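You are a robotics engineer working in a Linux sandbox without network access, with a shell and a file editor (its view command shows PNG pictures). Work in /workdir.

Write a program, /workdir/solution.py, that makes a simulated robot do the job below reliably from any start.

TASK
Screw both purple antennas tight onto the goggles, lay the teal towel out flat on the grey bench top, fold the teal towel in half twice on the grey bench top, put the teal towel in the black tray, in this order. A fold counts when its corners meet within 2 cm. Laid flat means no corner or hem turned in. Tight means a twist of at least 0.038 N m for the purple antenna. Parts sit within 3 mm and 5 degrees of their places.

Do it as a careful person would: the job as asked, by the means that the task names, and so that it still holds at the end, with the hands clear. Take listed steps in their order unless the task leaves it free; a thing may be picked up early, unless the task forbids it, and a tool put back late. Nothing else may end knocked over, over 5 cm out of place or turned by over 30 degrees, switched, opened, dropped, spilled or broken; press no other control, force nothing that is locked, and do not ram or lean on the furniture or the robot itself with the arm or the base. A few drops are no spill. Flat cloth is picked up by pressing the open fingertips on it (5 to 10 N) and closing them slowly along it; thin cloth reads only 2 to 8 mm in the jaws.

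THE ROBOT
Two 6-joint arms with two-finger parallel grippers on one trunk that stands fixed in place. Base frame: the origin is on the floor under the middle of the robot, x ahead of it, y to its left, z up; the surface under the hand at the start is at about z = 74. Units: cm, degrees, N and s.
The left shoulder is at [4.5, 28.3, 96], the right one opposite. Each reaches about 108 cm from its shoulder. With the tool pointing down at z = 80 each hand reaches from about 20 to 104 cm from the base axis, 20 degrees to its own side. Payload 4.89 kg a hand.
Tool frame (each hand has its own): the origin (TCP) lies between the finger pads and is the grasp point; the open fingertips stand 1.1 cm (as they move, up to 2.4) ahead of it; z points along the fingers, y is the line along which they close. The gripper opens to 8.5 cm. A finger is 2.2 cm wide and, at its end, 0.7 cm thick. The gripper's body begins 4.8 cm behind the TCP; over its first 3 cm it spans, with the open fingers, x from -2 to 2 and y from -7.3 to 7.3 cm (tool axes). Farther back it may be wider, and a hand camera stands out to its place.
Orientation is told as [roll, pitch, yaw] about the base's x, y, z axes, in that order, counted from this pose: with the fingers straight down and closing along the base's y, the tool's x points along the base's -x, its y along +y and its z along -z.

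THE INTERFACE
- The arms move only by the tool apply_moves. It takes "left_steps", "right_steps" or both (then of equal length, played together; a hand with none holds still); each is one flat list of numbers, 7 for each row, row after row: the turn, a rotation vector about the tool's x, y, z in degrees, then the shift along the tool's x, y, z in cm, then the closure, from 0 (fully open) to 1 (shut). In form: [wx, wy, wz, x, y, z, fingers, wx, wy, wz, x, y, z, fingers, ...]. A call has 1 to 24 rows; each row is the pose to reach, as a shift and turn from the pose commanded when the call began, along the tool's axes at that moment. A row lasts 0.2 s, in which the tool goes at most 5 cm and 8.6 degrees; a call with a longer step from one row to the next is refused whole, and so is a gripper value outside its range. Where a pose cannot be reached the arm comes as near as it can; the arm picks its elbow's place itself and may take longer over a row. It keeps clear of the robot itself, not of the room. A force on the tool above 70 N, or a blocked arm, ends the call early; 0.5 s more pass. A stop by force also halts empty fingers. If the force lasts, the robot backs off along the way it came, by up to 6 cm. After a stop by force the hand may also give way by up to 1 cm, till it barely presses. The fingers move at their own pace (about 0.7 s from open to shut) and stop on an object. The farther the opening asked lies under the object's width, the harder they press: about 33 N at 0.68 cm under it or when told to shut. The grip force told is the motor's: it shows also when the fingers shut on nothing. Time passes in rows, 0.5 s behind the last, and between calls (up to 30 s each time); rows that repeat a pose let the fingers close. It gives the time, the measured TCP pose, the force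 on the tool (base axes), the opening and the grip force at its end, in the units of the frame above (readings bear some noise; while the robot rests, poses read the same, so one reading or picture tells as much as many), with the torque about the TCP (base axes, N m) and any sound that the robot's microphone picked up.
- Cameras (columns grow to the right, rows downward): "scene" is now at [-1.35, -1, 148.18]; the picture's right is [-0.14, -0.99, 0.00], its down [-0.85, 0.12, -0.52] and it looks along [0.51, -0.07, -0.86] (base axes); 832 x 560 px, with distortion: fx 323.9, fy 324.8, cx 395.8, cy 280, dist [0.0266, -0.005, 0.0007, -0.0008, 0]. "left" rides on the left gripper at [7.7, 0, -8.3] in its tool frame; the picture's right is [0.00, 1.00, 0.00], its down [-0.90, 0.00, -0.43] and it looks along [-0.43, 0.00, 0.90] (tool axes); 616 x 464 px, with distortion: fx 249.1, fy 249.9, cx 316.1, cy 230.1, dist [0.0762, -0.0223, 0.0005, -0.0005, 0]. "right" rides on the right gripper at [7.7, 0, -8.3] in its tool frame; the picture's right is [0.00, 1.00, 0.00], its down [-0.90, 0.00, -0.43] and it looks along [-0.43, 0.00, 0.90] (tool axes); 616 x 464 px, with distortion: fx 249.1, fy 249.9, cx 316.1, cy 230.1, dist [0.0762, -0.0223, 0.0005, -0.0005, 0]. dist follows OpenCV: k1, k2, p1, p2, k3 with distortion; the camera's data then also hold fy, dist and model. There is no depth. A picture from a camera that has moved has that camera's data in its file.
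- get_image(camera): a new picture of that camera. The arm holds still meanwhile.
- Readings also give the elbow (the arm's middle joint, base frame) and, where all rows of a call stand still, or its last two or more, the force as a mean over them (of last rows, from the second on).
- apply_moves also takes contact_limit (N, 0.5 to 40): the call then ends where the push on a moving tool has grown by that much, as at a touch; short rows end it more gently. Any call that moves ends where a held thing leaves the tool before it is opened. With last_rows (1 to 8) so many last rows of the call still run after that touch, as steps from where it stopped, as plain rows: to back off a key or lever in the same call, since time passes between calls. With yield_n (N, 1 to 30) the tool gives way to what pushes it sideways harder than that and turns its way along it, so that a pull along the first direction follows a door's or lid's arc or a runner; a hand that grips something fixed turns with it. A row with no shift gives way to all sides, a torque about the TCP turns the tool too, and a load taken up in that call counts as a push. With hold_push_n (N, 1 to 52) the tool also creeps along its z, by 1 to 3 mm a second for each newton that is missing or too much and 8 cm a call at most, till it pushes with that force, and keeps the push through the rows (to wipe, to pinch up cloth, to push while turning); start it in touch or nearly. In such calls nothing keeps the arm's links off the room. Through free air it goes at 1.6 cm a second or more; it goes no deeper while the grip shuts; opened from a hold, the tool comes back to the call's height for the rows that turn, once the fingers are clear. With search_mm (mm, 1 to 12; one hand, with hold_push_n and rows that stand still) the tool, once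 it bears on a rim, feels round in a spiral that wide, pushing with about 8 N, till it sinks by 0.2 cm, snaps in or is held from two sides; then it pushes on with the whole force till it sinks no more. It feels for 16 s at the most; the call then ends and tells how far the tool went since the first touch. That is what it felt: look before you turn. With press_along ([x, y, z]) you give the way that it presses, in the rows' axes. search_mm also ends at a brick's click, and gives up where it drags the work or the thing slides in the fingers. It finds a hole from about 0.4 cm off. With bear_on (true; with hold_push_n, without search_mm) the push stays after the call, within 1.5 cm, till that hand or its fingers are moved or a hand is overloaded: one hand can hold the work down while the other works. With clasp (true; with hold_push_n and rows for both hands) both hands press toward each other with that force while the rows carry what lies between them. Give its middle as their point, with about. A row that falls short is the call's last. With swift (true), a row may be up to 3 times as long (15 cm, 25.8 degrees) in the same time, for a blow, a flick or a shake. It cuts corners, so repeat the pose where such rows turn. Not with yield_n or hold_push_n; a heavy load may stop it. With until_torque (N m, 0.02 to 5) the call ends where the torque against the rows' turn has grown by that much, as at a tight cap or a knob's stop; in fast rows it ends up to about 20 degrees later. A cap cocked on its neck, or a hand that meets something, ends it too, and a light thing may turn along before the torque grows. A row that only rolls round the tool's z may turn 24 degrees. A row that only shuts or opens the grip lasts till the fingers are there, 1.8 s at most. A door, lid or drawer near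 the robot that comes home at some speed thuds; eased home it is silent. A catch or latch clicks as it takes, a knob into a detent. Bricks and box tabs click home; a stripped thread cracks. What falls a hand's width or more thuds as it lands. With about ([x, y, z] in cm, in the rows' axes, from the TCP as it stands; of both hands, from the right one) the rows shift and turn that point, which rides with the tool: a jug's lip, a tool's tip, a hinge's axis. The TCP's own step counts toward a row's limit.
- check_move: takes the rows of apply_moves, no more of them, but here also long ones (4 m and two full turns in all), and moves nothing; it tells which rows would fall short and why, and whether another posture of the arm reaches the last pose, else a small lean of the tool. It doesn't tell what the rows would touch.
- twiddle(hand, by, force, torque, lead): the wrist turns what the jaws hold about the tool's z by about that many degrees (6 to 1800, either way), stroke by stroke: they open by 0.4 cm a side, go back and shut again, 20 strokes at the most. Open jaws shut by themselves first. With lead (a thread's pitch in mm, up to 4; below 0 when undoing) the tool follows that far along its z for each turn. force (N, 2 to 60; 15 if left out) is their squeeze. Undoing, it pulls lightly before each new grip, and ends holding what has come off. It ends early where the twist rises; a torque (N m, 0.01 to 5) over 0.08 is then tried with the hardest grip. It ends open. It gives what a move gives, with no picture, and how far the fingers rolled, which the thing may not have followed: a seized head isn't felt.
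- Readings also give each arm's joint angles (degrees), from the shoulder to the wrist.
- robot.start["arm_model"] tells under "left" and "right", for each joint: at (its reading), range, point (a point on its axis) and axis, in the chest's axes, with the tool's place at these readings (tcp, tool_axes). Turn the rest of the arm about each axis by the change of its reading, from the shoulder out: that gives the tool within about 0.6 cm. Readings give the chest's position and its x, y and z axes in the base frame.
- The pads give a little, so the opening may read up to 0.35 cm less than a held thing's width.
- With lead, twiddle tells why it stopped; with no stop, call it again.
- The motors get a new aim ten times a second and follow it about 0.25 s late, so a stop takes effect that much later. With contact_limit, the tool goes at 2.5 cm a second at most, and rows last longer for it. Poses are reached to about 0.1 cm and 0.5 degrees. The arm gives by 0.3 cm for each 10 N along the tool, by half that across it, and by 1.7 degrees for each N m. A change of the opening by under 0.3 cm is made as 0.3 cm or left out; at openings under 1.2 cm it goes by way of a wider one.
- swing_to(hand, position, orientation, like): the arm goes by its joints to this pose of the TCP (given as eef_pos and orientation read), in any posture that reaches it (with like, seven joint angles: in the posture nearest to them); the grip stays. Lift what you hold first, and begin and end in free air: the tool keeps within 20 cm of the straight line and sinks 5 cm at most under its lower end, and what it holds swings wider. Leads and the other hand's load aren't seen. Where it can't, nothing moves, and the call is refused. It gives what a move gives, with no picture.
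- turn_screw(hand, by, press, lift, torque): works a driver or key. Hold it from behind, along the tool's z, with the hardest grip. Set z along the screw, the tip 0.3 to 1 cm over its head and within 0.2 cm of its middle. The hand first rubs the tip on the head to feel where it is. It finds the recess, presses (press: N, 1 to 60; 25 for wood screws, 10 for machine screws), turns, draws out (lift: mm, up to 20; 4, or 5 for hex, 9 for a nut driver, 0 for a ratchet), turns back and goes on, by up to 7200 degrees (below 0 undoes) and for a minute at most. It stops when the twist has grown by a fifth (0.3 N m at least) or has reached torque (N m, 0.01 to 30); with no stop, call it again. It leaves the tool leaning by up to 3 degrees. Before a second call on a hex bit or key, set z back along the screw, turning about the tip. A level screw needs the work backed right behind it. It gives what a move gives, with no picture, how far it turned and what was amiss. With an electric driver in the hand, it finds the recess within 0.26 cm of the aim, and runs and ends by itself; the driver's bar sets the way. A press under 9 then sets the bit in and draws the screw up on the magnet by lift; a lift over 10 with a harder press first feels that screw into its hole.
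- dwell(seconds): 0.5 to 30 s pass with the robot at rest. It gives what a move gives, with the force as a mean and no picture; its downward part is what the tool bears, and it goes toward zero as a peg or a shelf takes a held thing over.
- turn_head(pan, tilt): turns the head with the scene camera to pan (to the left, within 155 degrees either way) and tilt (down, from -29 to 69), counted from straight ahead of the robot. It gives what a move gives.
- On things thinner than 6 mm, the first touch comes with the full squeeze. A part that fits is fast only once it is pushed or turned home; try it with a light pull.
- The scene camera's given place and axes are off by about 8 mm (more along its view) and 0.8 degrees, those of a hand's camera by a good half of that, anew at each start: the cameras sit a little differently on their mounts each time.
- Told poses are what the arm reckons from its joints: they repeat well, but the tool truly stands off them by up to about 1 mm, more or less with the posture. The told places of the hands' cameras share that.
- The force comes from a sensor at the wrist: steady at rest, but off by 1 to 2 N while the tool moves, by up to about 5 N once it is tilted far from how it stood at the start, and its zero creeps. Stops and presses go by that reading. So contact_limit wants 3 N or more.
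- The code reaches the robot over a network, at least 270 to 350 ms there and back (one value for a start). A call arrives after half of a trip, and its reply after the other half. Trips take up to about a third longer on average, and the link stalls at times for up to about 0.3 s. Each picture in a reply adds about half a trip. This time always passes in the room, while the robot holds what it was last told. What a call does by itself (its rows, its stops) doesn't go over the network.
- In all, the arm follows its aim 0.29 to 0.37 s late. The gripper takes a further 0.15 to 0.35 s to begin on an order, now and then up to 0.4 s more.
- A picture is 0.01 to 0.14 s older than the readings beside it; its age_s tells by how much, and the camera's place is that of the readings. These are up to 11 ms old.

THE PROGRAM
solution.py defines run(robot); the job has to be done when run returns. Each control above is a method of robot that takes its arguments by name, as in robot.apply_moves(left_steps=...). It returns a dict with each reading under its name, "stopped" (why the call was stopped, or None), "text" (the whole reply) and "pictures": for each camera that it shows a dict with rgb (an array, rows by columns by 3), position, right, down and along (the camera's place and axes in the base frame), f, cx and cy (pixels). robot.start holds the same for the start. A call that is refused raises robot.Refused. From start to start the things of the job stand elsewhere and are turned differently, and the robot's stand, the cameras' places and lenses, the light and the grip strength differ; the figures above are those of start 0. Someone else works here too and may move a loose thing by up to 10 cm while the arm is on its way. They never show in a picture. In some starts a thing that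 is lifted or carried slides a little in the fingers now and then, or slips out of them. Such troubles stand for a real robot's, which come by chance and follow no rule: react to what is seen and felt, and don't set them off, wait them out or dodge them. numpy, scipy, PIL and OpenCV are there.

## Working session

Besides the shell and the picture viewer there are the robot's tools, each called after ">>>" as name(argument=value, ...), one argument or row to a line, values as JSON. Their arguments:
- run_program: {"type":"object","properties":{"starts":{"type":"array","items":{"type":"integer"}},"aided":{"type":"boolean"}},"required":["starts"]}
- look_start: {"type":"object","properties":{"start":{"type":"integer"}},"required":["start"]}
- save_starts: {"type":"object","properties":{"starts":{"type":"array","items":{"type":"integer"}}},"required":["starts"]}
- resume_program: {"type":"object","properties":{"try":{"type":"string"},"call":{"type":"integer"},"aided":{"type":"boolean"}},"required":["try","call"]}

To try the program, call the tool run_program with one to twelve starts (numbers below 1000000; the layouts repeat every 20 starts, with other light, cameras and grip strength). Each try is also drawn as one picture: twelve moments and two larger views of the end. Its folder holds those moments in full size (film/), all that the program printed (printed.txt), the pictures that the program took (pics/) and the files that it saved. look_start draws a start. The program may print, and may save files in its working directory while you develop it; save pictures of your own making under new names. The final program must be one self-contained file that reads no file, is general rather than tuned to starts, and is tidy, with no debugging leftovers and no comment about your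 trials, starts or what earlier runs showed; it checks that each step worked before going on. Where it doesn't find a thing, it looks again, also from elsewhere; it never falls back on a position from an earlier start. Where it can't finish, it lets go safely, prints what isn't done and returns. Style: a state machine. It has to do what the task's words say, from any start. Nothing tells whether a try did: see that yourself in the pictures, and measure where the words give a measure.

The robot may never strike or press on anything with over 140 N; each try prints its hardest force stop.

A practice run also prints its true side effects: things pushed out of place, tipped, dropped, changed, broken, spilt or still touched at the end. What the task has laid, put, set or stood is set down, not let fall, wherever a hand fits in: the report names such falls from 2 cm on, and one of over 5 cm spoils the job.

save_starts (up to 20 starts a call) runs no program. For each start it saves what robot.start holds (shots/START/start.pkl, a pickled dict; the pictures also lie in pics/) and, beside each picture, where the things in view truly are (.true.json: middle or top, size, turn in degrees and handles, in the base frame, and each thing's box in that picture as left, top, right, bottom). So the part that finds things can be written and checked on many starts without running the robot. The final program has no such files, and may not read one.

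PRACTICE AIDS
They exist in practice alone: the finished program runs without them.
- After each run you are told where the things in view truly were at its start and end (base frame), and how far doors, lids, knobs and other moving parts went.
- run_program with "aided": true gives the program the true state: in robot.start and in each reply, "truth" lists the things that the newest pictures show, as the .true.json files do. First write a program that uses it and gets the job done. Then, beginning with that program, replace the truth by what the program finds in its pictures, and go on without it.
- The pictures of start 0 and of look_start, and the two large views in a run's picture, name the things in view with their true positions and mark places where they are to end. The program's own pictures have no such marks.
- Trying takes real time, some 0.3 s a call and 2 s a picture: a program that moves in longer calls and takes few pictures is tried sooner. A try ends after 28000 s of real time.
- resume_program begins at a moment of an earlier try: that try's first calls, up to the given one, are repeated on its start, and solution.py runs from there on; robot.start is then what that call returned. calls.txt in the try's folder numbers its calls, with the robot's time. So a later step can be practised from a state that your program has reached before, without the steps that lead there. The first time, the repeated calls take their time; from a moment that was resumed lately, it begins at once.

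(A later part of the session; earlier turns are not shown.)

```bash
cd /workdir && for s in 0 3 5 6 7 10 11 13 14 15 16 17; do echo "== $s"; grep -E '^(FOLD2|SETBACK|BEFORE|R |END|BROKEN|STOWED|SGRIP|HANG|OVER|  w |STOP)' runs/071_start$s/log.txt | cut -c1-125; done; for s in 11 14 15; do echo == $s; grep -E '^(STATE|TAUT|SEEN|PQ|FOLD1)' runs/071_start$s/log.txt | cut -c1-150; done
```

```text
== 0
FOLD2 C(-0.4 -0.6 0.3) D(0.1 -0.2 0.6) B(0.5 -0.5 1.0) A(-0.1 -0.6 2.6) max 0.9 (0.26, 77.6) F 1.2
R False {'end': 'fold', 'a': 7.4, 'flap': 4.2, 'lean': 25}
BEFORE C(-1.4 0.1 0.3) D(-0.9 0.6 0.6) B(-0.5 0.3 1.0) A(-1.1 0.1 2.6) max 0.9 (0.26, 77.6) F 1.2
SGRIP C(-1.6 0.0 0.3) D(-1.1 0.5 0.6) B(-0.7 0.3 1.0) A(-1.5 0.2 2.6) max 0.9 (0.23, 80.2) F 0.5
  w 1.0
HANG C(-9.7 0.6 9.7) D(-8.5 2.0 9.8) B(-7.3 2.8 9.6) A(-6.0 2.0 12.0) max 3.9 (0.07, 106.6) F 0.6
STOP the arm fell short t: 237.8 | left_eef_pos: [39.76, 59.96, 103.9] | left_orientation: [-0.2, -0.2, 0.3] | left_ft_force:
SETBACK a move was stopped: the arm fell short
STOP the arm fell short t: 248.0 | left_eef_pos: [39.78, 60.0, 103.91] | left_orientation: [-0.2, -0.2, 0.3] | left_ft_force:
STOP the arm fell short t: 250.9 | left_eef_pos: [39.78, 60.0, 103.91] | left_orientation: [-0.2, -0.2, 0.3] | left_ft_force:
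== 3
STOP stopped in row 10 (left hand): the force on the tool passed its limit at 70 N (the readings are from after the stop); th
FOLD2 C(-0.2 -0.5 0.3) D(-0.0 -0.0 0.9) B(1.1 0.1 1.6) A(-1.1 -0.8 2.2) max 2.3 (0.27, 77.8) F 1.3
R False {'end': 'loose', 'a': 7.0, 'flap': 3.8, 'lean': 25}
BEFORE C(-1.7 -0.0 0.3) D(-1.6 0.5 0.9) B(-0.5 0.6 1.6) A(-2.6 -0.3 2.2) max 2.3 (0.27, 77.8) F 0.5
SGRIP C(-1.1 0.3 0.7) D(-1.1 1.1 1.9) B(-1.1 1.4 5.3) A(-2.9 0.1 4.8) max 2.2 (0.26, 80.5) F 0.3
  w 0.6
HANG C(-15.0 -2.3 14.5) D(-12.1 0.3 28.9) B(-12.7 0.5 32.8) A(-15.1 -0.8 31.3) max 3.8 (0.09, 107.8) F 0.5
OVER C(-32.7 -2.5 6.9) D(-28.8 0.2 21.3) B(-29.4 -0.0 25.2) A(-31.9 -1.7 24.2) max 4.6 (0.1, 100.5) F 0.6
STOWED C(-12.0 -0.9 0.7) D(-5.3 1.0 0.3) B(-1.9 1.2 3.3) A(-3.4 -0.2 2.6) max 10.2 (0.26, 79.1) F 0.8
END C(-11.9 -0.9 0.8) D(-5.5 1.0 0.3) B(-1.4 0.6 0.4) A(-3.3 -0.4 0.8) max 10.5 (0.28, 77.4) F 0.6
R False {'end': 'fold', 'a': 7.4, 'flap': 4.2, 'lean': 25}
BEFORE C(-9.8 -2.1 0.8) D(-3.8 0.8 0.3) B(0.3 1.0 0.4) A(-1.4 -0.2 0.8) max 10.5 (0.28, 77.4) F 0.5
SGRIP C(-9.9 -2.1 0.7) D(-4.2 0.7 0.3) B(-0.3 0.8 0.4) A(-1.9 -0.2 0.8) max 10.0 (0.25, 80.3) F 0.2
  w 0.6
HANG C(-11.0 2.2 11.9) D(-7.6 6.2 9.2) B(-6.4 5.9 8.6) A(-5.8 0.5 11.7) max 6.0 (0.09, 107.0) F 0.2
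OVER C(2.2 3.8 4.6) D(5.1 8.0 2.0) B(6.1 7.6 1.5) A(7.0 2.3 4.6) max 6.1 (0.09, 99.9) F 0.2
STOWED C(-5.3 2.3 0.3) D(1.6 6.5 0.3) B(3.2 6.2 1.0) A(0.8 0.7 0.3) max 9.3 (0.28, 78.3) F 0.3
END C(-5.1 2.2 0.3) D(1.7 6.5 0.3) B(3.3 6.2 1.0) A(0.9 0.7 0.3) max 9.2 (0.28, 78.3) F 0.6
R False {'end': 'loose', 'a': 3.5, 'flap': 3.8, 'lean': 25}
BEFORE C(-7.8 2.4 0.3) D(-1.0 6.0 0.3) B(0.6 5.4 1.0) A(-1.8 0.3 0.3) max 9.2 (0.28, 78.3) F 0.4
SGRIP C(-7.6 2.4 0.3) D(-0.7 6.1 0.3) B(-3.1 5.6 2.6) A(-3.9 1.0 2.5) max 8.1 (0.26, 80.0) F 1.2
  w 0.68
HANG C(-6.3 1.9 0.7) D(-0.4 6.6 0.3) B(-13.5 6.5 31.6) A(-14.6 1.9 31.1) max 15.4 (0.18, 108.2) F 1.1
OVER C(-12.9 0.7 0.4) D(-9.2 4.2 0.3) B(-25.8 6.2 24.0) A(-27.0 1.7 23.7) max 18.3 (0.23, 100.6) F 0.4
STOWED C(-11.0 1.0 0.3) D(-7.4 4.7 0.3) B(-1.9 5.1 0.9) A(-2.8 0.2 1.3) max 10.4 (0.29, 78.1) F 0.5
END C(-11.0 1.1 0.3) D(-7.5 4.7 0.3) B(0.1 6.2 0.3) A(-0.3 -0.3 0.3) max 12.7 (0.3, 77.2) F 0.7
BROKEN
== 5
FOLD2 C(-0.5 -0.5 0.3) D(0.1 -0.2 0.7) B(0.3 -0.3 1.3) A(-2.0 -0.5 1.8) max 2.3 (0.27, 77.7) F 1.6
R False {'end': 'loose', 'a': 3.5, 'flap': 3.8, 'lean': 25}
BEFORE C(-0.8 0.2 0.3) D(-0.2 0.6 0.7) B(-0.0 0.5 1.3) A(-2.3 0.1 1.8) max 2.3 (0.27, 77.7) F 0.2
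SGRIP C(-0.3 0.4 0.8) D(-2.6 0.8 4.6) B(-2.8 1.1 5.8) A(-3.2 0.3 4.9) max 2.9 (0.26, 80.2) F 0.2
  w 0.76
HANG C(-2.5 5.1 9.6) D(-13.4 -0.1 30.9) B(-13.8 0.1 32.1) A(-14.0 -0.5 31.1) max 12.4 (0.11, 106.1) F 0.5
OVER C(-18.9 9.5 0.7) D(-24.7 -0.3 23.5) B(-24.5 0.0 24.8) A(-25.1 -0.6 24.2) max 11.4 (0.12, 98.9) F 0.4
STOWED C(-14.2 8.8 0.3) D(-2.8 0.9 2.5) B(-2.8 1.1 3.9) A(-3.2 0.6 3.0) max 14.3 (0.26, 78.0) F 0.4
END C(-14.1 8.8 0.3) D(-1.4 0.9 0.3) B(-1.1 1.1 0.9) A(-1.9 0.6 1.4) max 15.6 (0.27, 77.7) F 0.1
R False {'end': 'fold', 'a': 5.5, 'flap': 5.0, 'lean': 25}
BEFORE C(-12.6 9.4 0.3) D(-0.4 0.0 0.3) B(-0.1 0.1 0.9) A(-0.9 -0.3 1.4) max 15.6 (0.27, 77.7) F 0.4
SGRIP C(-12.8 9.2 0.3) D(-0.7 -0.4 0.3) B(-0.4 -0.3 0.9) A(-1.3 -0.8 1.4) max 15.7 (0.22, 81.4) F 0.2
  w 0.68
HANG C(-11.8 -4.1 16.5) D(-9.5 -1.8 10.1) B(-8.3 -2.1 10.4) A(-6.8 -4.0 14.1) max 4.9 (0.09, 108.4) F 0.4
STOP the arm fell short t: 323.8 | left_eef_pos: [39.98, 60.1, 103.85] | left_orientation: [-0.1, -0.1, -0.1] | left_ft_force
SETBACK a move was stopped: the arm fell short
STOP the arm fell short t: 335.6 | left_eef_pos: [40.0, 60.09, 103.87] | left_orientation: [-0.1, -0.1, -0.1] | left_ft_force
STOP the arm fell short t: 338.5 | left_eef_pos: [40.01, 60.1, 103.86] | left_orientation: [-0.1, -0.1, -0.1] | left_ft_force
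== 6
STOP stopped in row 10 (left hand): the force on the tool passed its limit at 70 N (the readings are from after the stop); th
FOLD2 C(-0.7 -0.6 0.3) D(0.1 0.0 0.6) B(0.4 0.0 1.1) A(-0.0 0.0 2.9) max 1.3 (0.26, 78.0) F 1.1
R False {'end': 'fold', 'a': 5.5, 'flap': 5.0, 'lean': 25}
BEFORE C(-1.5 0.2 0.3) D(-0.7 0.8 0.6) B(-0.4 0.8 1.1) A(-0.8 0.8 2.9) max 1.3 (0.26, 78.0) F 0.4
SGRIP C(-1.9 0.0 0.3) D(-1.1 0.6 0.6) B(-0.8 0.6 1.1) A(-1.4 0.6 2.9) max 1.3 (0.23, 80.4) F 0.9
  w 1.65
HANG C(-10.1 -1.2 9.6) D(-9.0 0.0 9.5) B(-8.1 -0.2 11.4) A(-6.1 0.1 12.7) max 4.2 (0.07, 106.1) F 0.9
OVER C(0.2 -0.2 2.3) D(1.4 1.3 2.3) B(2.3 1.1 4.6) A(4.0 1.4 6.2) max 4.1 (0.08, 98.8) F 0.8
STOWED C(0.7 -1.3 0.3) D(1.5 0.6 0.9) B(-0.3 0.3 1.4) A(-1.5 0.5 2.9) max 3.0 (0.25, 79.2) F 0.8
END C(0.7 -1.3 0.3) D(1.5 0.6 0.9) B(-0.3 0.3 1.4) A(-1.5 0.5 2.9) max 3.0 (0.27, 79.2) F 1.1
R False {'end': 'loose', 'a': 7.0, 'flap': 3.8, 'lean': 25}
BEFORE C(-1.1 0.5 0.3) D(-0.5 2.4 0.9) B(-2.3 2.0 1.4) A(-3.5 2.1 2.9) max 3.0 (0.27, 79.2) F 0.9
SGRIP C(-1.0 0.6 0.3) D(-2.6 3.1 4.9) B(-3.0 2.3 3.3) A(-3.6 2.1 4.0) max 2.9 (0.26, 78.9) F 0.9
  w 0.48
HANG C(-17.1 -1.6 12.4) D(-13.3 3.3 32.0) B(-13.3 2.9 30.0) A(-14.6 2.5 31.4) max 6.4 (0.1, 106.0) F 0.7
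OVER C(-29.7 -0.2 3.5) D(-25.9 1.8 24.4) B(-27.9 1.5 22.7) A(-25.5 -3.3 7.1) max 5.2 (0.14, 98.6) F 0.9
STOWED C(-20.6 -2.2 2.0) D(-3.5 2.3 2.2) B(-5.3 2.2 0.8) A(-24.2 1.5 1.9) max 20.8 (0.27, 78.8) F 1.0
END C(-21.1 -2.1 0.6) D(-2.2 2.8 0.3) B(-3.6 3.1 0.9) A(-25.0 2.0 1.9) max 22.9 (0.28, 78.8) F 1.0
BROKEN
== 7
FOLD2 C(-1.0 -0.2 0.3) D(0.3 0.0 0.9) B(-0.5 -1.5 0.9) A(-0.3 -0.3 2.1) max 1.7 (0.26, 77.2) F 1.0
R False {'end': 'loose', 'a': 7.0, 'flap': 3.8, 'lean': 25}
BEFORE C(-1.6 1.1 0.3) D(-0.3 1.4 0.9) B(-0.9 -0.1 0.9) A(-0.9 1.1 2.1) max 1.7 (0.26, 77.2) F 0.3
SGRIP C(-1.2 1.0 0.3) D(-1.2 3.1 1.9) B(-1.5 0.5 4.6) A(-4.1 1.9 7.7) max 3.3 (0.25, 81.7) F 0.6
  w 0.85
HANG C(-15.6 -1.5 15.0) D(-11.5 3.9 28.9) B(-14.0 0.9 32.3) A(-15.8 2.0 32.5) max 7.0 (0.1, 106.6) F 0.7
OVER C(-23.8 0.8 6.2) D(-22.3 6.1 21.3) B(-24.5 2.0 25.2) A(-25.4 3.2 25.3) max 5.7 (0.11, 99.8) F 1.1
STOWED C(-18.3 -0.5 0.3) D(-1.4 3.1 0.3) B(-2.1 0.3 2.7) A(-3.2 1.3 4.1) max 17.6 (0.25, 78.8) F 0.5
END C(-18.3 -0.5 0.3) D(-0.7 1.8 0.4) B(-1.8 -0.4 0.3) A(-1.9 0.5 1.2) max 18.0 (0.27, 77.6) F 0.5
R False {'end': 'fold', 'a': 7.4, 'flap': 4.2, 'lean': 25}
BEFORE C(-17.0 -2.4 0.3) D(0.6 2.0 0.4) B(-0.5 -0.3 0.3) A(-0.6 0.6 1.2) max 18.0 (0.27, 77.6) F 0.6
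SGRIP C(-17.1 -2.5 0.3) D(0.0 1.6 0.5) B(-1.4 -0.7 0.3) A(-1.5 0.2 1.2) max 17.5 (0.24, 79.7) F 0.5
  w 0.6
HANG C(-12.5 -1.3 12.6) D(-9.5 1.3 8.2) B(-10.0 -0.3 9.4) A(-8.9 -1.9 12.4) max 3.9 (0.09, 107.3) F 0.5
STOP the arm fell short t: 290.0 | left_eef_pos: [39.92, 60.02, 103.96] | left_orientation: [-0.1, 0.0, 0.2] | left_ft_force:
SETBACK a move was stopped: the arm fell short
STOP the arm fell short t: 300.4 | left_eef_pos: [39.92, 59.99, 103.98] | left_orientation: [-0.1, 0.0, 0.1] | left_ft_force:
STOP the arm fell short t: 303.5 | left_eef_pos: [39.93, 59.99, 103.97] | left_orientation: [-0.1, 0.0, 0.1] | left_ft_force:
== 10
FOLD2 C(-0.4 -0.4 0.3) D(-0.2 -0.5 1.1) B(0.1 -0.4 1.7) A(-0.6 0.0 2.2) max 0.9 (0.27, 77.6) F 1.4
R False {'end': 'fold', 'a': 5.5, 'flap': 5.0, 'lean': 25}
BEFORE C(-0.9 0.0 0.3) D(-0.7 -0.1 1.1) B(-0.4 0.0 1.7) A(-1.2 0.4 2.2) max 0.9 (0.27, 77.6) F 0.6
SGRIP C(-1.1 -0.1 0.3) D(-0.9 -0.2 1.1) B(-0.6 -0.1 1.7) A(-1.5 0.3 2.2) max 0.9 (0.24, 80.9) F 0.2
  w 0.88
HANG C(-11.1 -0.7 9.5) D(-9.6 -0.8 10.2) B(-6.8 -0.6 10.4) A(-6.2 -1.6 13.2) max 5.0 (0.08, 106.5) F 0.2
OVER C(-1.6 -1.6 1.8) D(-0.7 -2.4 3.1) B(1.6 -2.0 3.6) A(1.7 -3.6 6.8) max 3.9 (0.08, 98.9) F 0.5
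STOWED C(-0.7 0.0 0.3) D(0.8 -0.1 0.7) B(0.9 0.7 1.4) A(-1.3 -0.8 2.0) max 2.6 (0.24, 79.1) F 0.4
END C(-0.7 0.0 0.3) D(0.8 -0.1 0.7) B(0.9 0.7 1.4) A(-1.3 -0.8 2.0) max 2.6 (0.26, 77.7) F 0.5
R False {'end': 'loose', 'a': 7.0, 'flap': 3.8, 'lean': 25}
BEFORE C(-1.9 0.5 0.3) D(-0.4 0.3 0.7) B(-0.4 1.1 1.4) A(-2.5 -0.4 2.0) max 2.6 (0.26, 77.7) F 0.5
SGRIP C(-1.5 0.4 0.3) D(-2.2 0.6 5.0) B(-3.1 1.8 6.0) A(-3.3 0.0 4.8) max 2.1 (0.25, 80.2) F 0.6
  w 0.73
HANG C(-11.8 -2.6 15.7) D(-12.8 1.0 31.9) B(-14.4 1.9 32.8) A(-15.1 0.3 31.6) max 5.2 (0.1, 106.8) F 0.4
OVER C(-23.3 -2.1 7.7) D(-22.5 1.1 24.3) B(-24.7 1.5 25.6) A(-25.2 -0.2 24.8) max 3.8 (0.1, 99.7) F 1.0
STOWED C(-17.5 -1.1 0.3) D(-2.5 0.8 2.2) B(-2.6 1.5 3.4) A(-3.4 -0.2 2.9) max 15.2 (0.26, 78.4) F 0.4
END C(-17.6 -1.1 0.3) D(-1.8 0.8 0.4) B(-1.5 1.4 0.9) A(-3.3 -0.5 1.1) max 16.3 (0.27, 77.8) F 0.6
R False {'end': 'fold', 'a': 7.4, 'flap': 4.2, 'lean': 25}
BEFORE C(-15.6 -1.8 0.3) D(0.1 1.1 0.4) B(0.4 1.8 0.9) A(-1.3 -0.2 1.1) max 16.3 (0.27, 77.8) F 0.3
SGRIP C(-15.9 -1.8 0.3) D(-0.0 1.0 0.5) B(0.2 1.6 1.0) A(-1.8 -0.3 1.1) max 16.4 (0.24, 79.9) F 0.5
  w 0.47
HANG C(-12.0 8.4 10.4) D(-15.3 12.4 2.7) B(-3.2 8.5 3.6) A(-8.2 -1.7 13.6) max 15.8 (0.15, 106.3) F 0.7
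STOP the arm fell short t: 329.8 | left_eef_pos: [40.08, 59.98, 103.92] | left_orientation: [0.0, 0.2, -0.1] | left_ft_force:
SETBACK a move was stopped: the arm fell short
== 11
== 13
STOP stopped in row 8 (left hand): the force on the tool passed its limit at 70 N (the readings are from after the stop); the
FOLD2 C(-0.3 -0.3 0.5) D(-0.1 -0.3 1.1) B(0.2 -0.4 1.7) A(-0.7 0.1 2.2) max 1.1 (0.26, 77.2) F 1.9
R False {'end': 'fold', 'a': 7.4, 'flap': 4.2, 'lean': 25}
BEFORE C(-0.8 0.2 0.5) D(-0.6 0.2 1.1) B(-0.3 0.1 1.7) A(-1.3 0.7 2.2) max 1.1 (0.26, 77.2) F 0.4
SGRIP C(-1.1 0.2 0.5) D(-0.9 0.2 1.1) B(-0.6 0.1 1.7) A(-1.8 0.4 2.2) max 1.2 (0.24, 80.5) F 0.6
  w 0.97
HANG C(-12.8 -0.9 9.7) D(-11.9 -0.8 10.3) B(-9.4 -1.6 10.8) A(-8.6 -3.4 14.3) max 4.9 (0.08, 106.2) F 0.5
OVER C(-4.4 -1.5 2.0) D(-3.3 -1.4 2.7) B(-1.4 -2.0 3.4) A(-1.4 -4.4 7.5) max 4.2 (0.08, 98.5) F 0.6
STOWED C(-0.5 -0.9 0.6) D(0.4 -0.3 1.0) B(0.4 -0.2 1.6) A(-2.8 -2.1 0.8) max 3.7 (0.25, 78.4) F 0.6
END C(-0.6 -0.9 0.6) D(0.4 -0.3 1.0) B(0.4 -0.2 1.6) A(-2.7 -2.2 0.8) max 3.6 (0.27, 77.9) F 0.7
R False {'end': 'loose', 'a': 3.5, 'flap': 3.8, 'lean': 25}
BEFORE C(-1.4 1.6 0.6) D(-0.5 2.2 1.0) B(-0.5 2.3 1.6) A(-3.2 -0.0 0.8) max 3.6 (0.27, 77.9) F 0.7
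SGRIP C(-1.2 1.6 0.7) D(-3.5 2.5 4.4) B(-3.7 2.6 5.1) A(-3.1 -0.1 2.7) max 2.7 (0.26, 79.3) F 0.6
  w 0.69
HANG C(-10.2 -4.9 8.6) D(-14.2 3.0 31.4) B(-14.5 3.0 32.0) A(-14.0 0.2 29.8) max 8.8 (0.1, 106.3) F 1.0
OVER C(-20.7 -3.0 0.3) D(-24.5 0.9 24.2) B(-24.5 0.8 24.9) A(-24.4 -1.9 22.7) max 5.3 (0.12, 99.0) F 0.2
STOWED C(-17.9 -1.9 0.3) D(-3.2 2.1 2.8) B(-3.4 2.0 3.5) A(-3.2 -0.5 0.7) max 15.4 (0.26, 78.7) F 0.3
END C(-17.9 -1.8 0.3) D(-1.1 2.1 0.9) B(-1.1 2.1 1.6) A(-3.3 -0.4 0.3) max 17.4 (0.28, 78.7) F 0.5
R False {'end': 'fold', 'a': 5.5, 'flap': 5.0, 'lean': 25}
BEFORE C(-16.0 -3.1 0.3) D(0.9 2.4 0.9) B(0.9 2.4 1.6) A(-1.3 -0.3 0.3) max 17.4 (0.28, 78.7) F 0.5
SGRIP C(-14.3 -2.9 0.3) D(0.4 2.0 0.9) B(0.4 2.0 1.6) A(-2.1 -0.8 0.3) max 15.1 (0.25, 79.8) F 0.9
  w 0.71
HANG C(-7.9 -3.0 14.5) D(-11.8 13.9 2.0) B(-0.8 8.8 2.5) A(-7.0 -3.8 13.1) max 18.8 (0.14, 107.2) F 0.8
OVER C(6.6 -1.2 7.4) D(5.2 18.2 0.4) B(11.1 10.1 0.5) A(7.1 -1.7 6.1) max 20.3 (0.14, 100.0) F 0.6
STOWED C(-5.6 -0.6 0.3) D(1.1 19.3 0.4) B(9.8 13.9 0.3) A(-2.0 -2.4 0.3) max 21.7 (0.33, 78.5) F 0.5
END C(-5.6 -0.6 0.3) D(1.1 19.3 0.3) B(9.8 13.9 0.3) A(-2.0 -2.4 0.3) max 21.7 (0.34, 78.9) F 0.5
BROKEN
== 14
STOP stopped in row 2 (left hand): the held thing left the tool; the commanded pose is now the measured one 
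== 15
STOP stopped in row 11 (right hand): the held thing left the tool; the commanded pose is now the measured one 
== 16
FOLD2 C(0.2 -0.1 0.3) D(-0.4 -0.4 0.8) B(0.4 0.2 2.0) A(-2.1 0.4 2.4) max 2.5 (0.27, 77.2) F 1.4
R False {'end': 'loose', 'a': 7.0, 'flap': 3.8, 'lean': 25}
BEFORE C(-0.6 0.3 0.3) D(-1.2 0.1 0.8) B(-0.4 0.7 2.0) A(-2.9 1.0 2.4) max 2.5 (0.27, 77.2) F 0.6
SGRIP C(-0.8 1.3 2.2) D(-1.1 1.2 2.8) B(-2.6 1.3 5.0) A(-4.4 1.9 5.6) max 3.7 (0.24, 79.6) F 0.4
  w 0.77
HANG C(-9.8 2.0 30.1) D(-11.2 1.6 30.3) B(-13.7 1.7 32.5) A(-14.7 1.7 31.4) max 5.0 (0.07, 106.5) F 0.3
OVER C(-28.3 5.0 22.2) D(-29.9 4.3 22.3) B(-31.3 4.1 24.6) A(-33.1 4.0 24.5) max 5.0 (0.08, 99.1) F 0.4
STOWED C(-1.2 2.3 0.3) D(-3.7 0.8 0.4) B(-1.6 1.6 2.5) A(-2.8 1.5 3.0) max 3.0 (0.26, 77.5) F 0.2
END C(-1.4 2.1 0.3) D(-3.9 0.6 0.4) B(-1.7 1.1 1.5) A(-3.3 0.9 2.4) max 2.9 (0.27, 77.4) F 0.1
R False {'end': 'fold', 'a': 7.4, 'flap': 4.2, 'lean': 25}
BEFORE C(0.0 1.5 0.3) D(-2.6 0.2 0.4) B(-0.3 0.6 1.5) A(-2.0 0.5 2.4) max 2.9 (0.27, 77.4) F 0.6
SGRIP C(-0.1 1.5 0.3) D(-2.7 0.1 0.4) B(-0.8 0.2 1.6) A(-2.4 0.2 2.3) max 3.0 (0.24, 79.7) F 0.6
  w 0.89
HANG C(-11.1 2.4 6.4) D(-9.7 1.1 8.7) B(-7.3 0.1 10.5) A(-6.1 -0.9 13.2) max 5.9 (0.07, 104.8) F 0.8
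OVER C(1.0 0.4 0.3) D(3.2 -1.0 1.7) B(4.8 -0.0 3.4) A(5.6 -1.5 6.4) max 4.8 (0.07, 97.5) F 0.5
STOWED C(-4.0 1.7 0.3) D(1.7 0.7 0.3) B(0.7 1.8 1.6) A(-1.7 0.1 2.8) max 5.8 (0.25, 80.2) F 0.5
END C(-4.1 1.7 0.3) D(1.6 0.7 0.3) B(0.6 1.8 1.6) A(-1.8 0.1 2.9) max 5.8 (0.27, 80.1) F 0.5
R False {'end': 'loose', 'a': 3.5, 'flap': 3.8, 'lean': 25}
BEFORE C(-6.4 1.6 0.3) D(-0.7 0.6 0.3) B(-1.7 1.7 1.6) A(-4.1 0.0 2.9) max 5.8 (0.27, 80.1) F 0.3
SGRIP C(-6.2 1.8 0.3) D(-2.0 1.8 1.8) B(-3.3 1.7 4.5) A(-4.1 0.0 3.3) max 4.2 (0.25, 80.2) F 0.3
  w 0.65
HANG C(-7.1 7.1 8.8) D(-13.3 1.7 28.5) B(-14.0 1.9 31.4) A(-14.9 0.3 30.1) max 10.5 (0.11, 105.5) F 0.4
OVER C(-22.7 9.6 1.6) D(-26.2 1.6 21.2) B(-25.9 1.7 24.4) A(-27.4 0.1 23.3) max 10.7 (0.12, 98.5) F 0.2
STOWED C(-16.6 10.7 1.0) D(-4.7 1.2 0.4) B(-3.4 1.5 2.8) A(-4.5 -0.1 1.2) max 16.0 (0.26, 78.4) F 0.4
END C(-16.7 10.7 0.9) D(-4.3 0.9 0.9) B(-3.1 1.5 2.7) A(-5.1 -0.3 1.4) max 16.1 (0.26, 78.4) F 0.6
R False {'end': 'fold', 'a': 5.5, 'flap': 5.0, 'lean': 25}
BEFORE C(-15.5 13.5 0.9) D(-3.1 1.7 0.9) B(-1.9 2.1 2.7) A(-3.9 0.7 1.4) max 16.1 (0.26, 78.4) F 0.5
SGRIP C(-15.7 13.3 0.6) D(-0.8 1.1 1.3) B(-2.1 1.7 1.6) A(-5.0 0.3 0.6) max 17.6 (0.23, 79.5) F 0.9
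  w 0.72
HANG C(-15.0 5.3 13.0) D(-16.5 12.3 3.2) B(-1.9 7.2 4.6) A(-8.2 -3.6 18.2) max 16.7 (0.13, 108.5) F 0.8
OVER C(2.7 2.0 5.2) D(0.4 11.3 0.4) B(14.1 6.1 0.3) A(10.7 -5.1 11.1) max 17.8 (0.14, 101.2) F 0.5
STOWED C(-2.5 2.0 1.2) D(-2.7 11.0 0.3) B(5.1 15.4 0.3) A(-7.7 -4.5 0.3) max 26.5 (0.32, 79.2) F 0.4
END C(-2.5 2.0 1.2) D(-2.7 11.0 0.3) B(5.1 15.4 0.3) A(-7.7 -4.5 0.3) max 26.5 (0.33, 79.2) F 0.5
BROKEN
== 17
FOLD2 C(-0.7 -0.6 0.3) D(-0.1 -0.3 0.8) B(0.1 -0.8 1.5) A(-2.4 -0.6 2.1) max 2.5 (0.27, 77.7) F 0.7
R False {'end': 'fold', 'a': 7.4, 'flap': 4.2, 'lean': 25}
BEFORE C(-1.1 -0.1 0.3) D(-0.5 0.2 0.8) B(-0.4 -0.3 1.5) A(-2.9 -0.2 2.1) max 2.5 (0.27, 77.7) F 0.5
SGRIP C(-1.2 -0.1 0.3) D(-0.6 0.1 0.8) B(-0.5 -0.3 1.6) A(-2.7 -0.2 2.0) max 2.2 (0.24, 80.5) F 0.4
  w 0.92
HANG C(-10.3 -0.5 9.6) D(-9.6 -0.3 10.0) B(-7.5 -0.8 10.6) A(-6.3 -2.3 13.8) max 4.4 (0.07, 106.3) F 0.7
OVER C(-9.9 -0.2 2.1) D(-9.4 -0.3 2.8) B(-8.1 -0.9 3.4) A(-7.5 -2.6 6.8) max 3.5 (0.08, 98.9) F 0.8
STOWED C(-0.2 0.4 0.3) D(1.1 0.6 0.6) B(1.3 0.5 1.5) A(-1.5 -1.3 1.8) max 3.3 (0.26, 79.1) F 0.8
END C(-0.2 0.4 0.3) D(1.1 0.6 0.6) B(1.3 0.5 1.5) A(-1.4 -1.3 1.7) max 3.2 (0.28, 77.9) F 0.8
R False {'end': 'loose', 'a': 3.5, 'flap': 3.8, 'lean': 25}
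BEFORE C(-1.9 1.5 0.3) D(-0.6 1.7 0.6) B(-0.4 1.6 1.5) A(-2.9 -0.3 1.7) max 3.2 (0.28, 77.9) F 0.4
SGRIP C(-1.6 1.6 0.4) D(-3.3 2.2 4.3) B(-3.5 1.7 5.2) A(-3.8 -0.2 3.6) max 2.9 (0.27, 79.3) F 0.7
  w 0.73
HANG C(-13.4 -3.3 7.9) D(-13.9 2.7 31.3) B(-14.2 2.3 32.1) A(-14.6 0.4 30.6) max 6.0 (0.1, 106.3) F 0.5
OVER C(-23.7 -2.4 0.3) D(-25.1 1.6 24.2) B(-25.0 1.2 25.1) A(-25.9 -0.9 23.8) max 4.1 (0.12, 99.1) F 0.6
STOWED C(-22.4 -1.2 0.4) D(-3.2 1.8 2.8) B(-3.3 1.4 3.6) A(-3.8 -0.6 2.0) max 19.6 (0.27, 78.0) F 0.5
END C(-22.4 -1.2 0.3) D(-1.3 1.8 0.4) B(-1.1 1.4 1.2) A(-3.4 -0.6 0.9) max 21.6 (0.28, 78.0) F 0.5
R False {'end': 'fold', 'a': 5.5, 'flap': 5.0, 'lean': 25}
BEFORE C(-22.0 0.9 0.3) D(-0.7 1.7 0.4) B(-0.6 1.3 1.2) A(-3.0 -0.5 0.9) max 21.6 (0.28, 78.0) F 0.4
SGRIP C(-21.2 0.2 0.3) D(-1.0 1.7 0.4) B(-1.0 1.2 1.2) A(-3.4 -0.5 0.8) max 20.4 (0.25, 81.2) F 0.4
  w 0.59
HANG C(-11.1 -0.1 15.3) D(-13.8 7.4 3.3) B(-5.0 9.4 4.0) A(-9.5 -1.8 15.8) max 12.6 (0.13, 110.5) F 0.4
OVER C(1.3 -0.9 8.1) D(1.7 4.9 0.9) B(11.5 9.4 0.3) A(3.6 -3.9 9.3) max 16.2 (0.14, 103.0) F 0.5
STOWED C(-8.4 1.9 0.3) D(-0.7 5.0 2.1) B(6.8 8.0 0.3) A(-5.1 -3.5 0.3) max 17.5 (0.32, 80.2) F 0.8
END C(-8.4 1.9 0.3) D(-0.7 5.0 2.0) B(6.8 8.0 0.3) A(-5.2 -3.5 0.3) max 17.5 (0.34, 80.2) F 0.8
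BROKEN
== 11
STATE prepare t 1
STATE inspect t 14
SEEN 0 [17.6 19.2 13.1 26.1] stray 3.0 cut [2.7 0.3 2.1 0.7] creased 52.9 area 319 []
STATE spread t 19
PQ left 0 2 ang 89 w 0.35 along -1.0 lat -0.1 z -1.4 t 34.1
PQ left 0 1 ang 118 w 0.55 along -2.6 lat -2.8 z -3.9 t 72.2
PQ right 0 1 ang 97 w 0.43 along -0.6 lat -0.0 z -2.1 t 103.0
TAUT 46.1 -> 49.1 [0.4 1.  1.2 1.6] [0.35, 0.43]
STATE inspect t 119
SEEN 0 [23.8 11.3 35.7 54.9] stray 6.9 cut [0.5 0.4 2.2 4.5] creased 45.8 area 723 [0.4]
STATE spread t 124
PQ left 0 2 ang 78 w 0.55 along -1.5 lat -0.0 z -2.2 t 139.2
PQ right 0 1 ang 101 w 0.62 along -1.9 lat -0.0 z -2.1 t 165.6
TAUT 50.1 -> 51.1 [0.2 1. ] [0.35, 0.39]
STATE inspect t 179
SEEN 0 [24.2 21.8 25.3 51. ] stray 3.3 cut [0.1 0.3 0.3 0.2] creased 35.4 area 730 [1.0, 0.38]
STATE spread t 182
PQ right 0 1 ang 102 w 0.35 along 0.1 lat 0.1 z -2.1 t 202.1
PQ left 0 1 ang 53 w 0.27 along -1.2 lat -0.1 z -0.7 t 202.1
TAUT 39.9 -> 41.8 [0.4 0.6 0.7 0.6 1.4 2. ] [0.27, 0.35]
STATE inspect t 236
SEEN 0 [30.2 42.  28.7 42.9] stray 2.3 cut [1.4 0.4 0.5 3.2] creased 0.4 area 1243 [1.0, 0.35]
STATE spread t 240
PQ right 0 1 ang 90 w 0.55 along -1.2 lat 0.2 z -1.3 t 257.9
PQ left 0 1 ang 90 w 0.20 along -0.2 lat -0.0 z -1.9 t 257.9
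TAUT 41.0 -> 40.9 [0.4 1.6] [0.2, 0.55]
STATE inspect t 282
SEEN 0 [43.2 29.  41.6 29.6] stray 1.3 cut [1.5 1.2 0.3 0.2] creased 0.0 area 1245 [1.0, 0.57]
STATE fold_once t 286
PQ left 0 1 ang 90 w 0.27 along -1.1 lat -0.1 z -1.7 t 302.8
PQ right 0 1 ang 90 w 0.00 along -0.2 lat 1.3 z -4.1 t 302.8
PQ right 1 1 ang 90 w 0.51 along -2.2 lat -0.1 z -2.0 t 320.6
TAUT 40.2 -> 40.1 [1.4 2.6] [0.27, 0.51]
STATE inspect t 346
SEEN 0 [28.7 39.8 27.7 43.9] stray 2.4 cut [1.8 1.1 0.3 1.7] creased 0.4 area 1173 [0.4]
STATE spread t 351
== 14
STATE prepare t 1
STATE inspect t 17
SEEN 0 [21.1 15.1 16.2 25.4] stray 3.9 cut [3.7 2.6 4.4 0.3] creased 89.4 area 321 []
STATE spread t 23
PQ left 0 2 ang 86 w 0.52 along -1.2 lat 0.0 z -1.0 t 40.3
PQ right 0 1 ang 55 w 0.23 along -1.7 lat -0.0 z 1.4 t 71.2
TAUT 48.8 -> 51.0 [0.6 0.6 0.8] [0.47, 0.23]
STATE inspect t 87
SEEN 0 [24.8 39.1 19.1 52.1] stray 9.2 cut [ 0.4  1.6 12.5  0.4] creased 34.8 area 733 [1.0, 0.28]
STATE spread t 91
PQ right 0 1 ang 97 w 0.60 along -0.6 lat -0.0 z -2.1 t 111.8
PQ left 0 1 ang 61 w 0.21 along 0.2 lat -0.0 z -0.1 t 111.8
TAUT 41.2 -> 43.6 [0.6 0.6 0.6 0.6 1.2 1.  2.1] [0.16, 0.36]
STATE inspect t 148
SEEN 0 [29.2 42.2 29.6 43.3] stray 0.9 cut [1.1 0.6 0.9 1.1] creased 0.0 area 1251 [1.0, 0.82]
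STATE fold_once t 152
PQ left 0 1 ang 90 w 0.00 along -0.0 lat -0.4 z -5.7 t 169.9
PQ right 0 1 ang 90 w 0.23 along -0.2 lat -0.0 z -2.2 t 169.9
PQ left 1 1 ang 90 w 0.39 along -2.3 lat 0.2 z -1.2 t 185.8
TAUT 40.5 -> 40.4 [1.5 3. ] [0.39, 0.23]
STATE inspect t 212
SEEN 0 [30.7 40.5 27.4 43.8] stray 2.5 cut [1.4 0.2 0.6 1.4] creased 4.2 area 1221 [0.6]
STATE spread t 219
PQ left 0 1 ang 90 w 0.21 along 1.2 lat 0.0 z -2.1 t 236.5
PQ right 0 1 ang 90 w 0.52 along -1.3 lat -0.1 z -1.2 t 236.5
TAUT 41.7 -> 42.6 [0.8 0.6 1.  2. ] [0.21, 0.52]
STATE inspect t 263
SEEN 0 [28.8 43.1 30.1 41.7] stray 1.3 cut [0.3 0.9 1.3 0.4] creased 0.0 area 1250 [1.0, 0.95]
STATE fold_once t 266
PQ left 0 1 ang 90 w 0.23 along -0.2 lat -0.0 z -2.2 t 282.6
PQ right 0 1 ang 90 w 0.39 along -1.4 lat -0.1 z -1.1 t 282.6
TAUT 39.6 -> 39.5 [0.8 2. ] [0.23, 0.39]
STATE inspect t 307
SEEN 0 [43.9 28.2 39.8 29.5] stray 1.6 cut [1.5 1.5 0.6 0.3] creased 15.2 area 1203 [0.47]
STATE spread t 314
== 15
STATE prepare t 1
STATE inspect t 12
SEEN 0 [21.8 22.4 21.1 10.1] stray 3.7 cut [0.6 3.4 1.8 0.7] creased 23.8 area 312 []
STATE spread t 16
PQ left 0 2 ang 77 w 0.43 along -1.7 lat 0.0 z -1.9 t 30.0
PQ left 0 1 ang 95 w 0.28 along -0.2 lat 0.0 z -2.1 t 67.2
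PQ right 0 1 ang 94 w 0.52 along -1.1 lat 0.1 z -2.1 t 97.8
TAUT 51.8 -> 50.6 [0.4] [0.24, 0.52]
STATE inspect t 111
SEEN 0 [19.3 34.6 25.4 50.6] stray 8.7 cut [ 1.2 11.9  1.1  0. ] creased 32.8 area 718 [0.95, 0.7]
STATE spread t 115
PQ right 0 1 ang 43 w 0.43 along -1.2 lat -0.0 z 0.3 t 131.1
PQ left 0 1 ang 103 w 0.32 along -0.2 lat 0.0 z -1.5 t 131.1
TAUT 41.1 -> 42.5 [0.4 0.7 0.9 1.2 1.8] [0.28, 0.41]
STATE inspect t 159
SEEN 0 [44.2 25.9 41.1 29.5] stray 1.5 cut [1.1 0.8 0.6 0.1] creased 12.4 area 1181 [1.0, 1.0]
STATE spread t 163
PQ left 0 1 ang 90 w 0.28 along -0.1 lat -0.0 z -2.2 t 178.9
PQ right 0 1 ang 90 w 0.43 along -0.5 lat 0.1 z -2.1 t 178.9
TAUT 42.3 -> 43.2 [1.  0.8 1.7 3.3] [0.24, 0.41]
STATE inspect t 208
SEEN 0 [29.  43.3 29.8 42.4] stray 0.8 cut [0.2 0.9 1.2 0. ] creased 1.9 area 1260 [1.0, 1.0]
STATE fold_once t 210
PQ left 0 1 ang 90 w 0.28 along -0.1 lat -0.0 z -2.2 t 226.6
PQ right 0 1 ang 90 w 0.43 along -0.7 lat -0.1 z -2.2 t 226.6
TAUT 41.2 -> 41.6 [0.8 1.5 2. ] [0.24, 0.43]
STATE inspect t 252
SEEN 0 [43.8 28.  39.9 29.1] stray 2.1 cut [1.8 1.4 0.4 0.1] creased 14.7 area 1197 [0.57, 0.4]
STATE spread t 256
PQ left 0 1 ang 90 w 0.43 along -1.1 lat 0.1 z -2.4 t 273.1
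PQ right 0 1 ang 90 w 0.00 along 0.2 lat 1.1 z -4.5 t 273.1
PQ right 1 1 ang 90 w 0.41 along -1.9 lat -0.0 z -2.3 t 289.5
TAUT 40.3 -> 40.7 [0.5 1.2 2.2] [0.36, 0.36]
STATE inspect t 315
SEEN 0 [29.5 42.7 29.2 42.2] stray 1.2 cut [0.2 1.2 1.2 0.1] creased 1.2 area 1246 [1.0, 0.95]
STATE fold_once t 318
PQ left 0 1 ang 90 w 0.43 along -0.7 lat 0.1 z -2.2 t 333.8
PQ right 0 1 ang 90 w 0.43 along 0.0 lat -0.0 z -1.0 t 333.8
TAUT 41.0 -> 41.9 [0.5 0.7 1.  1.6] [0.43, 0.43]
STATE inspect t 366
SEEN 0 [29.  40.3 28.3 43.8] stray 1.7 cut [1.5 0.3 0.4 1.5] creased 4.0 area 1198 [0.65]
STATE spread t 369
```

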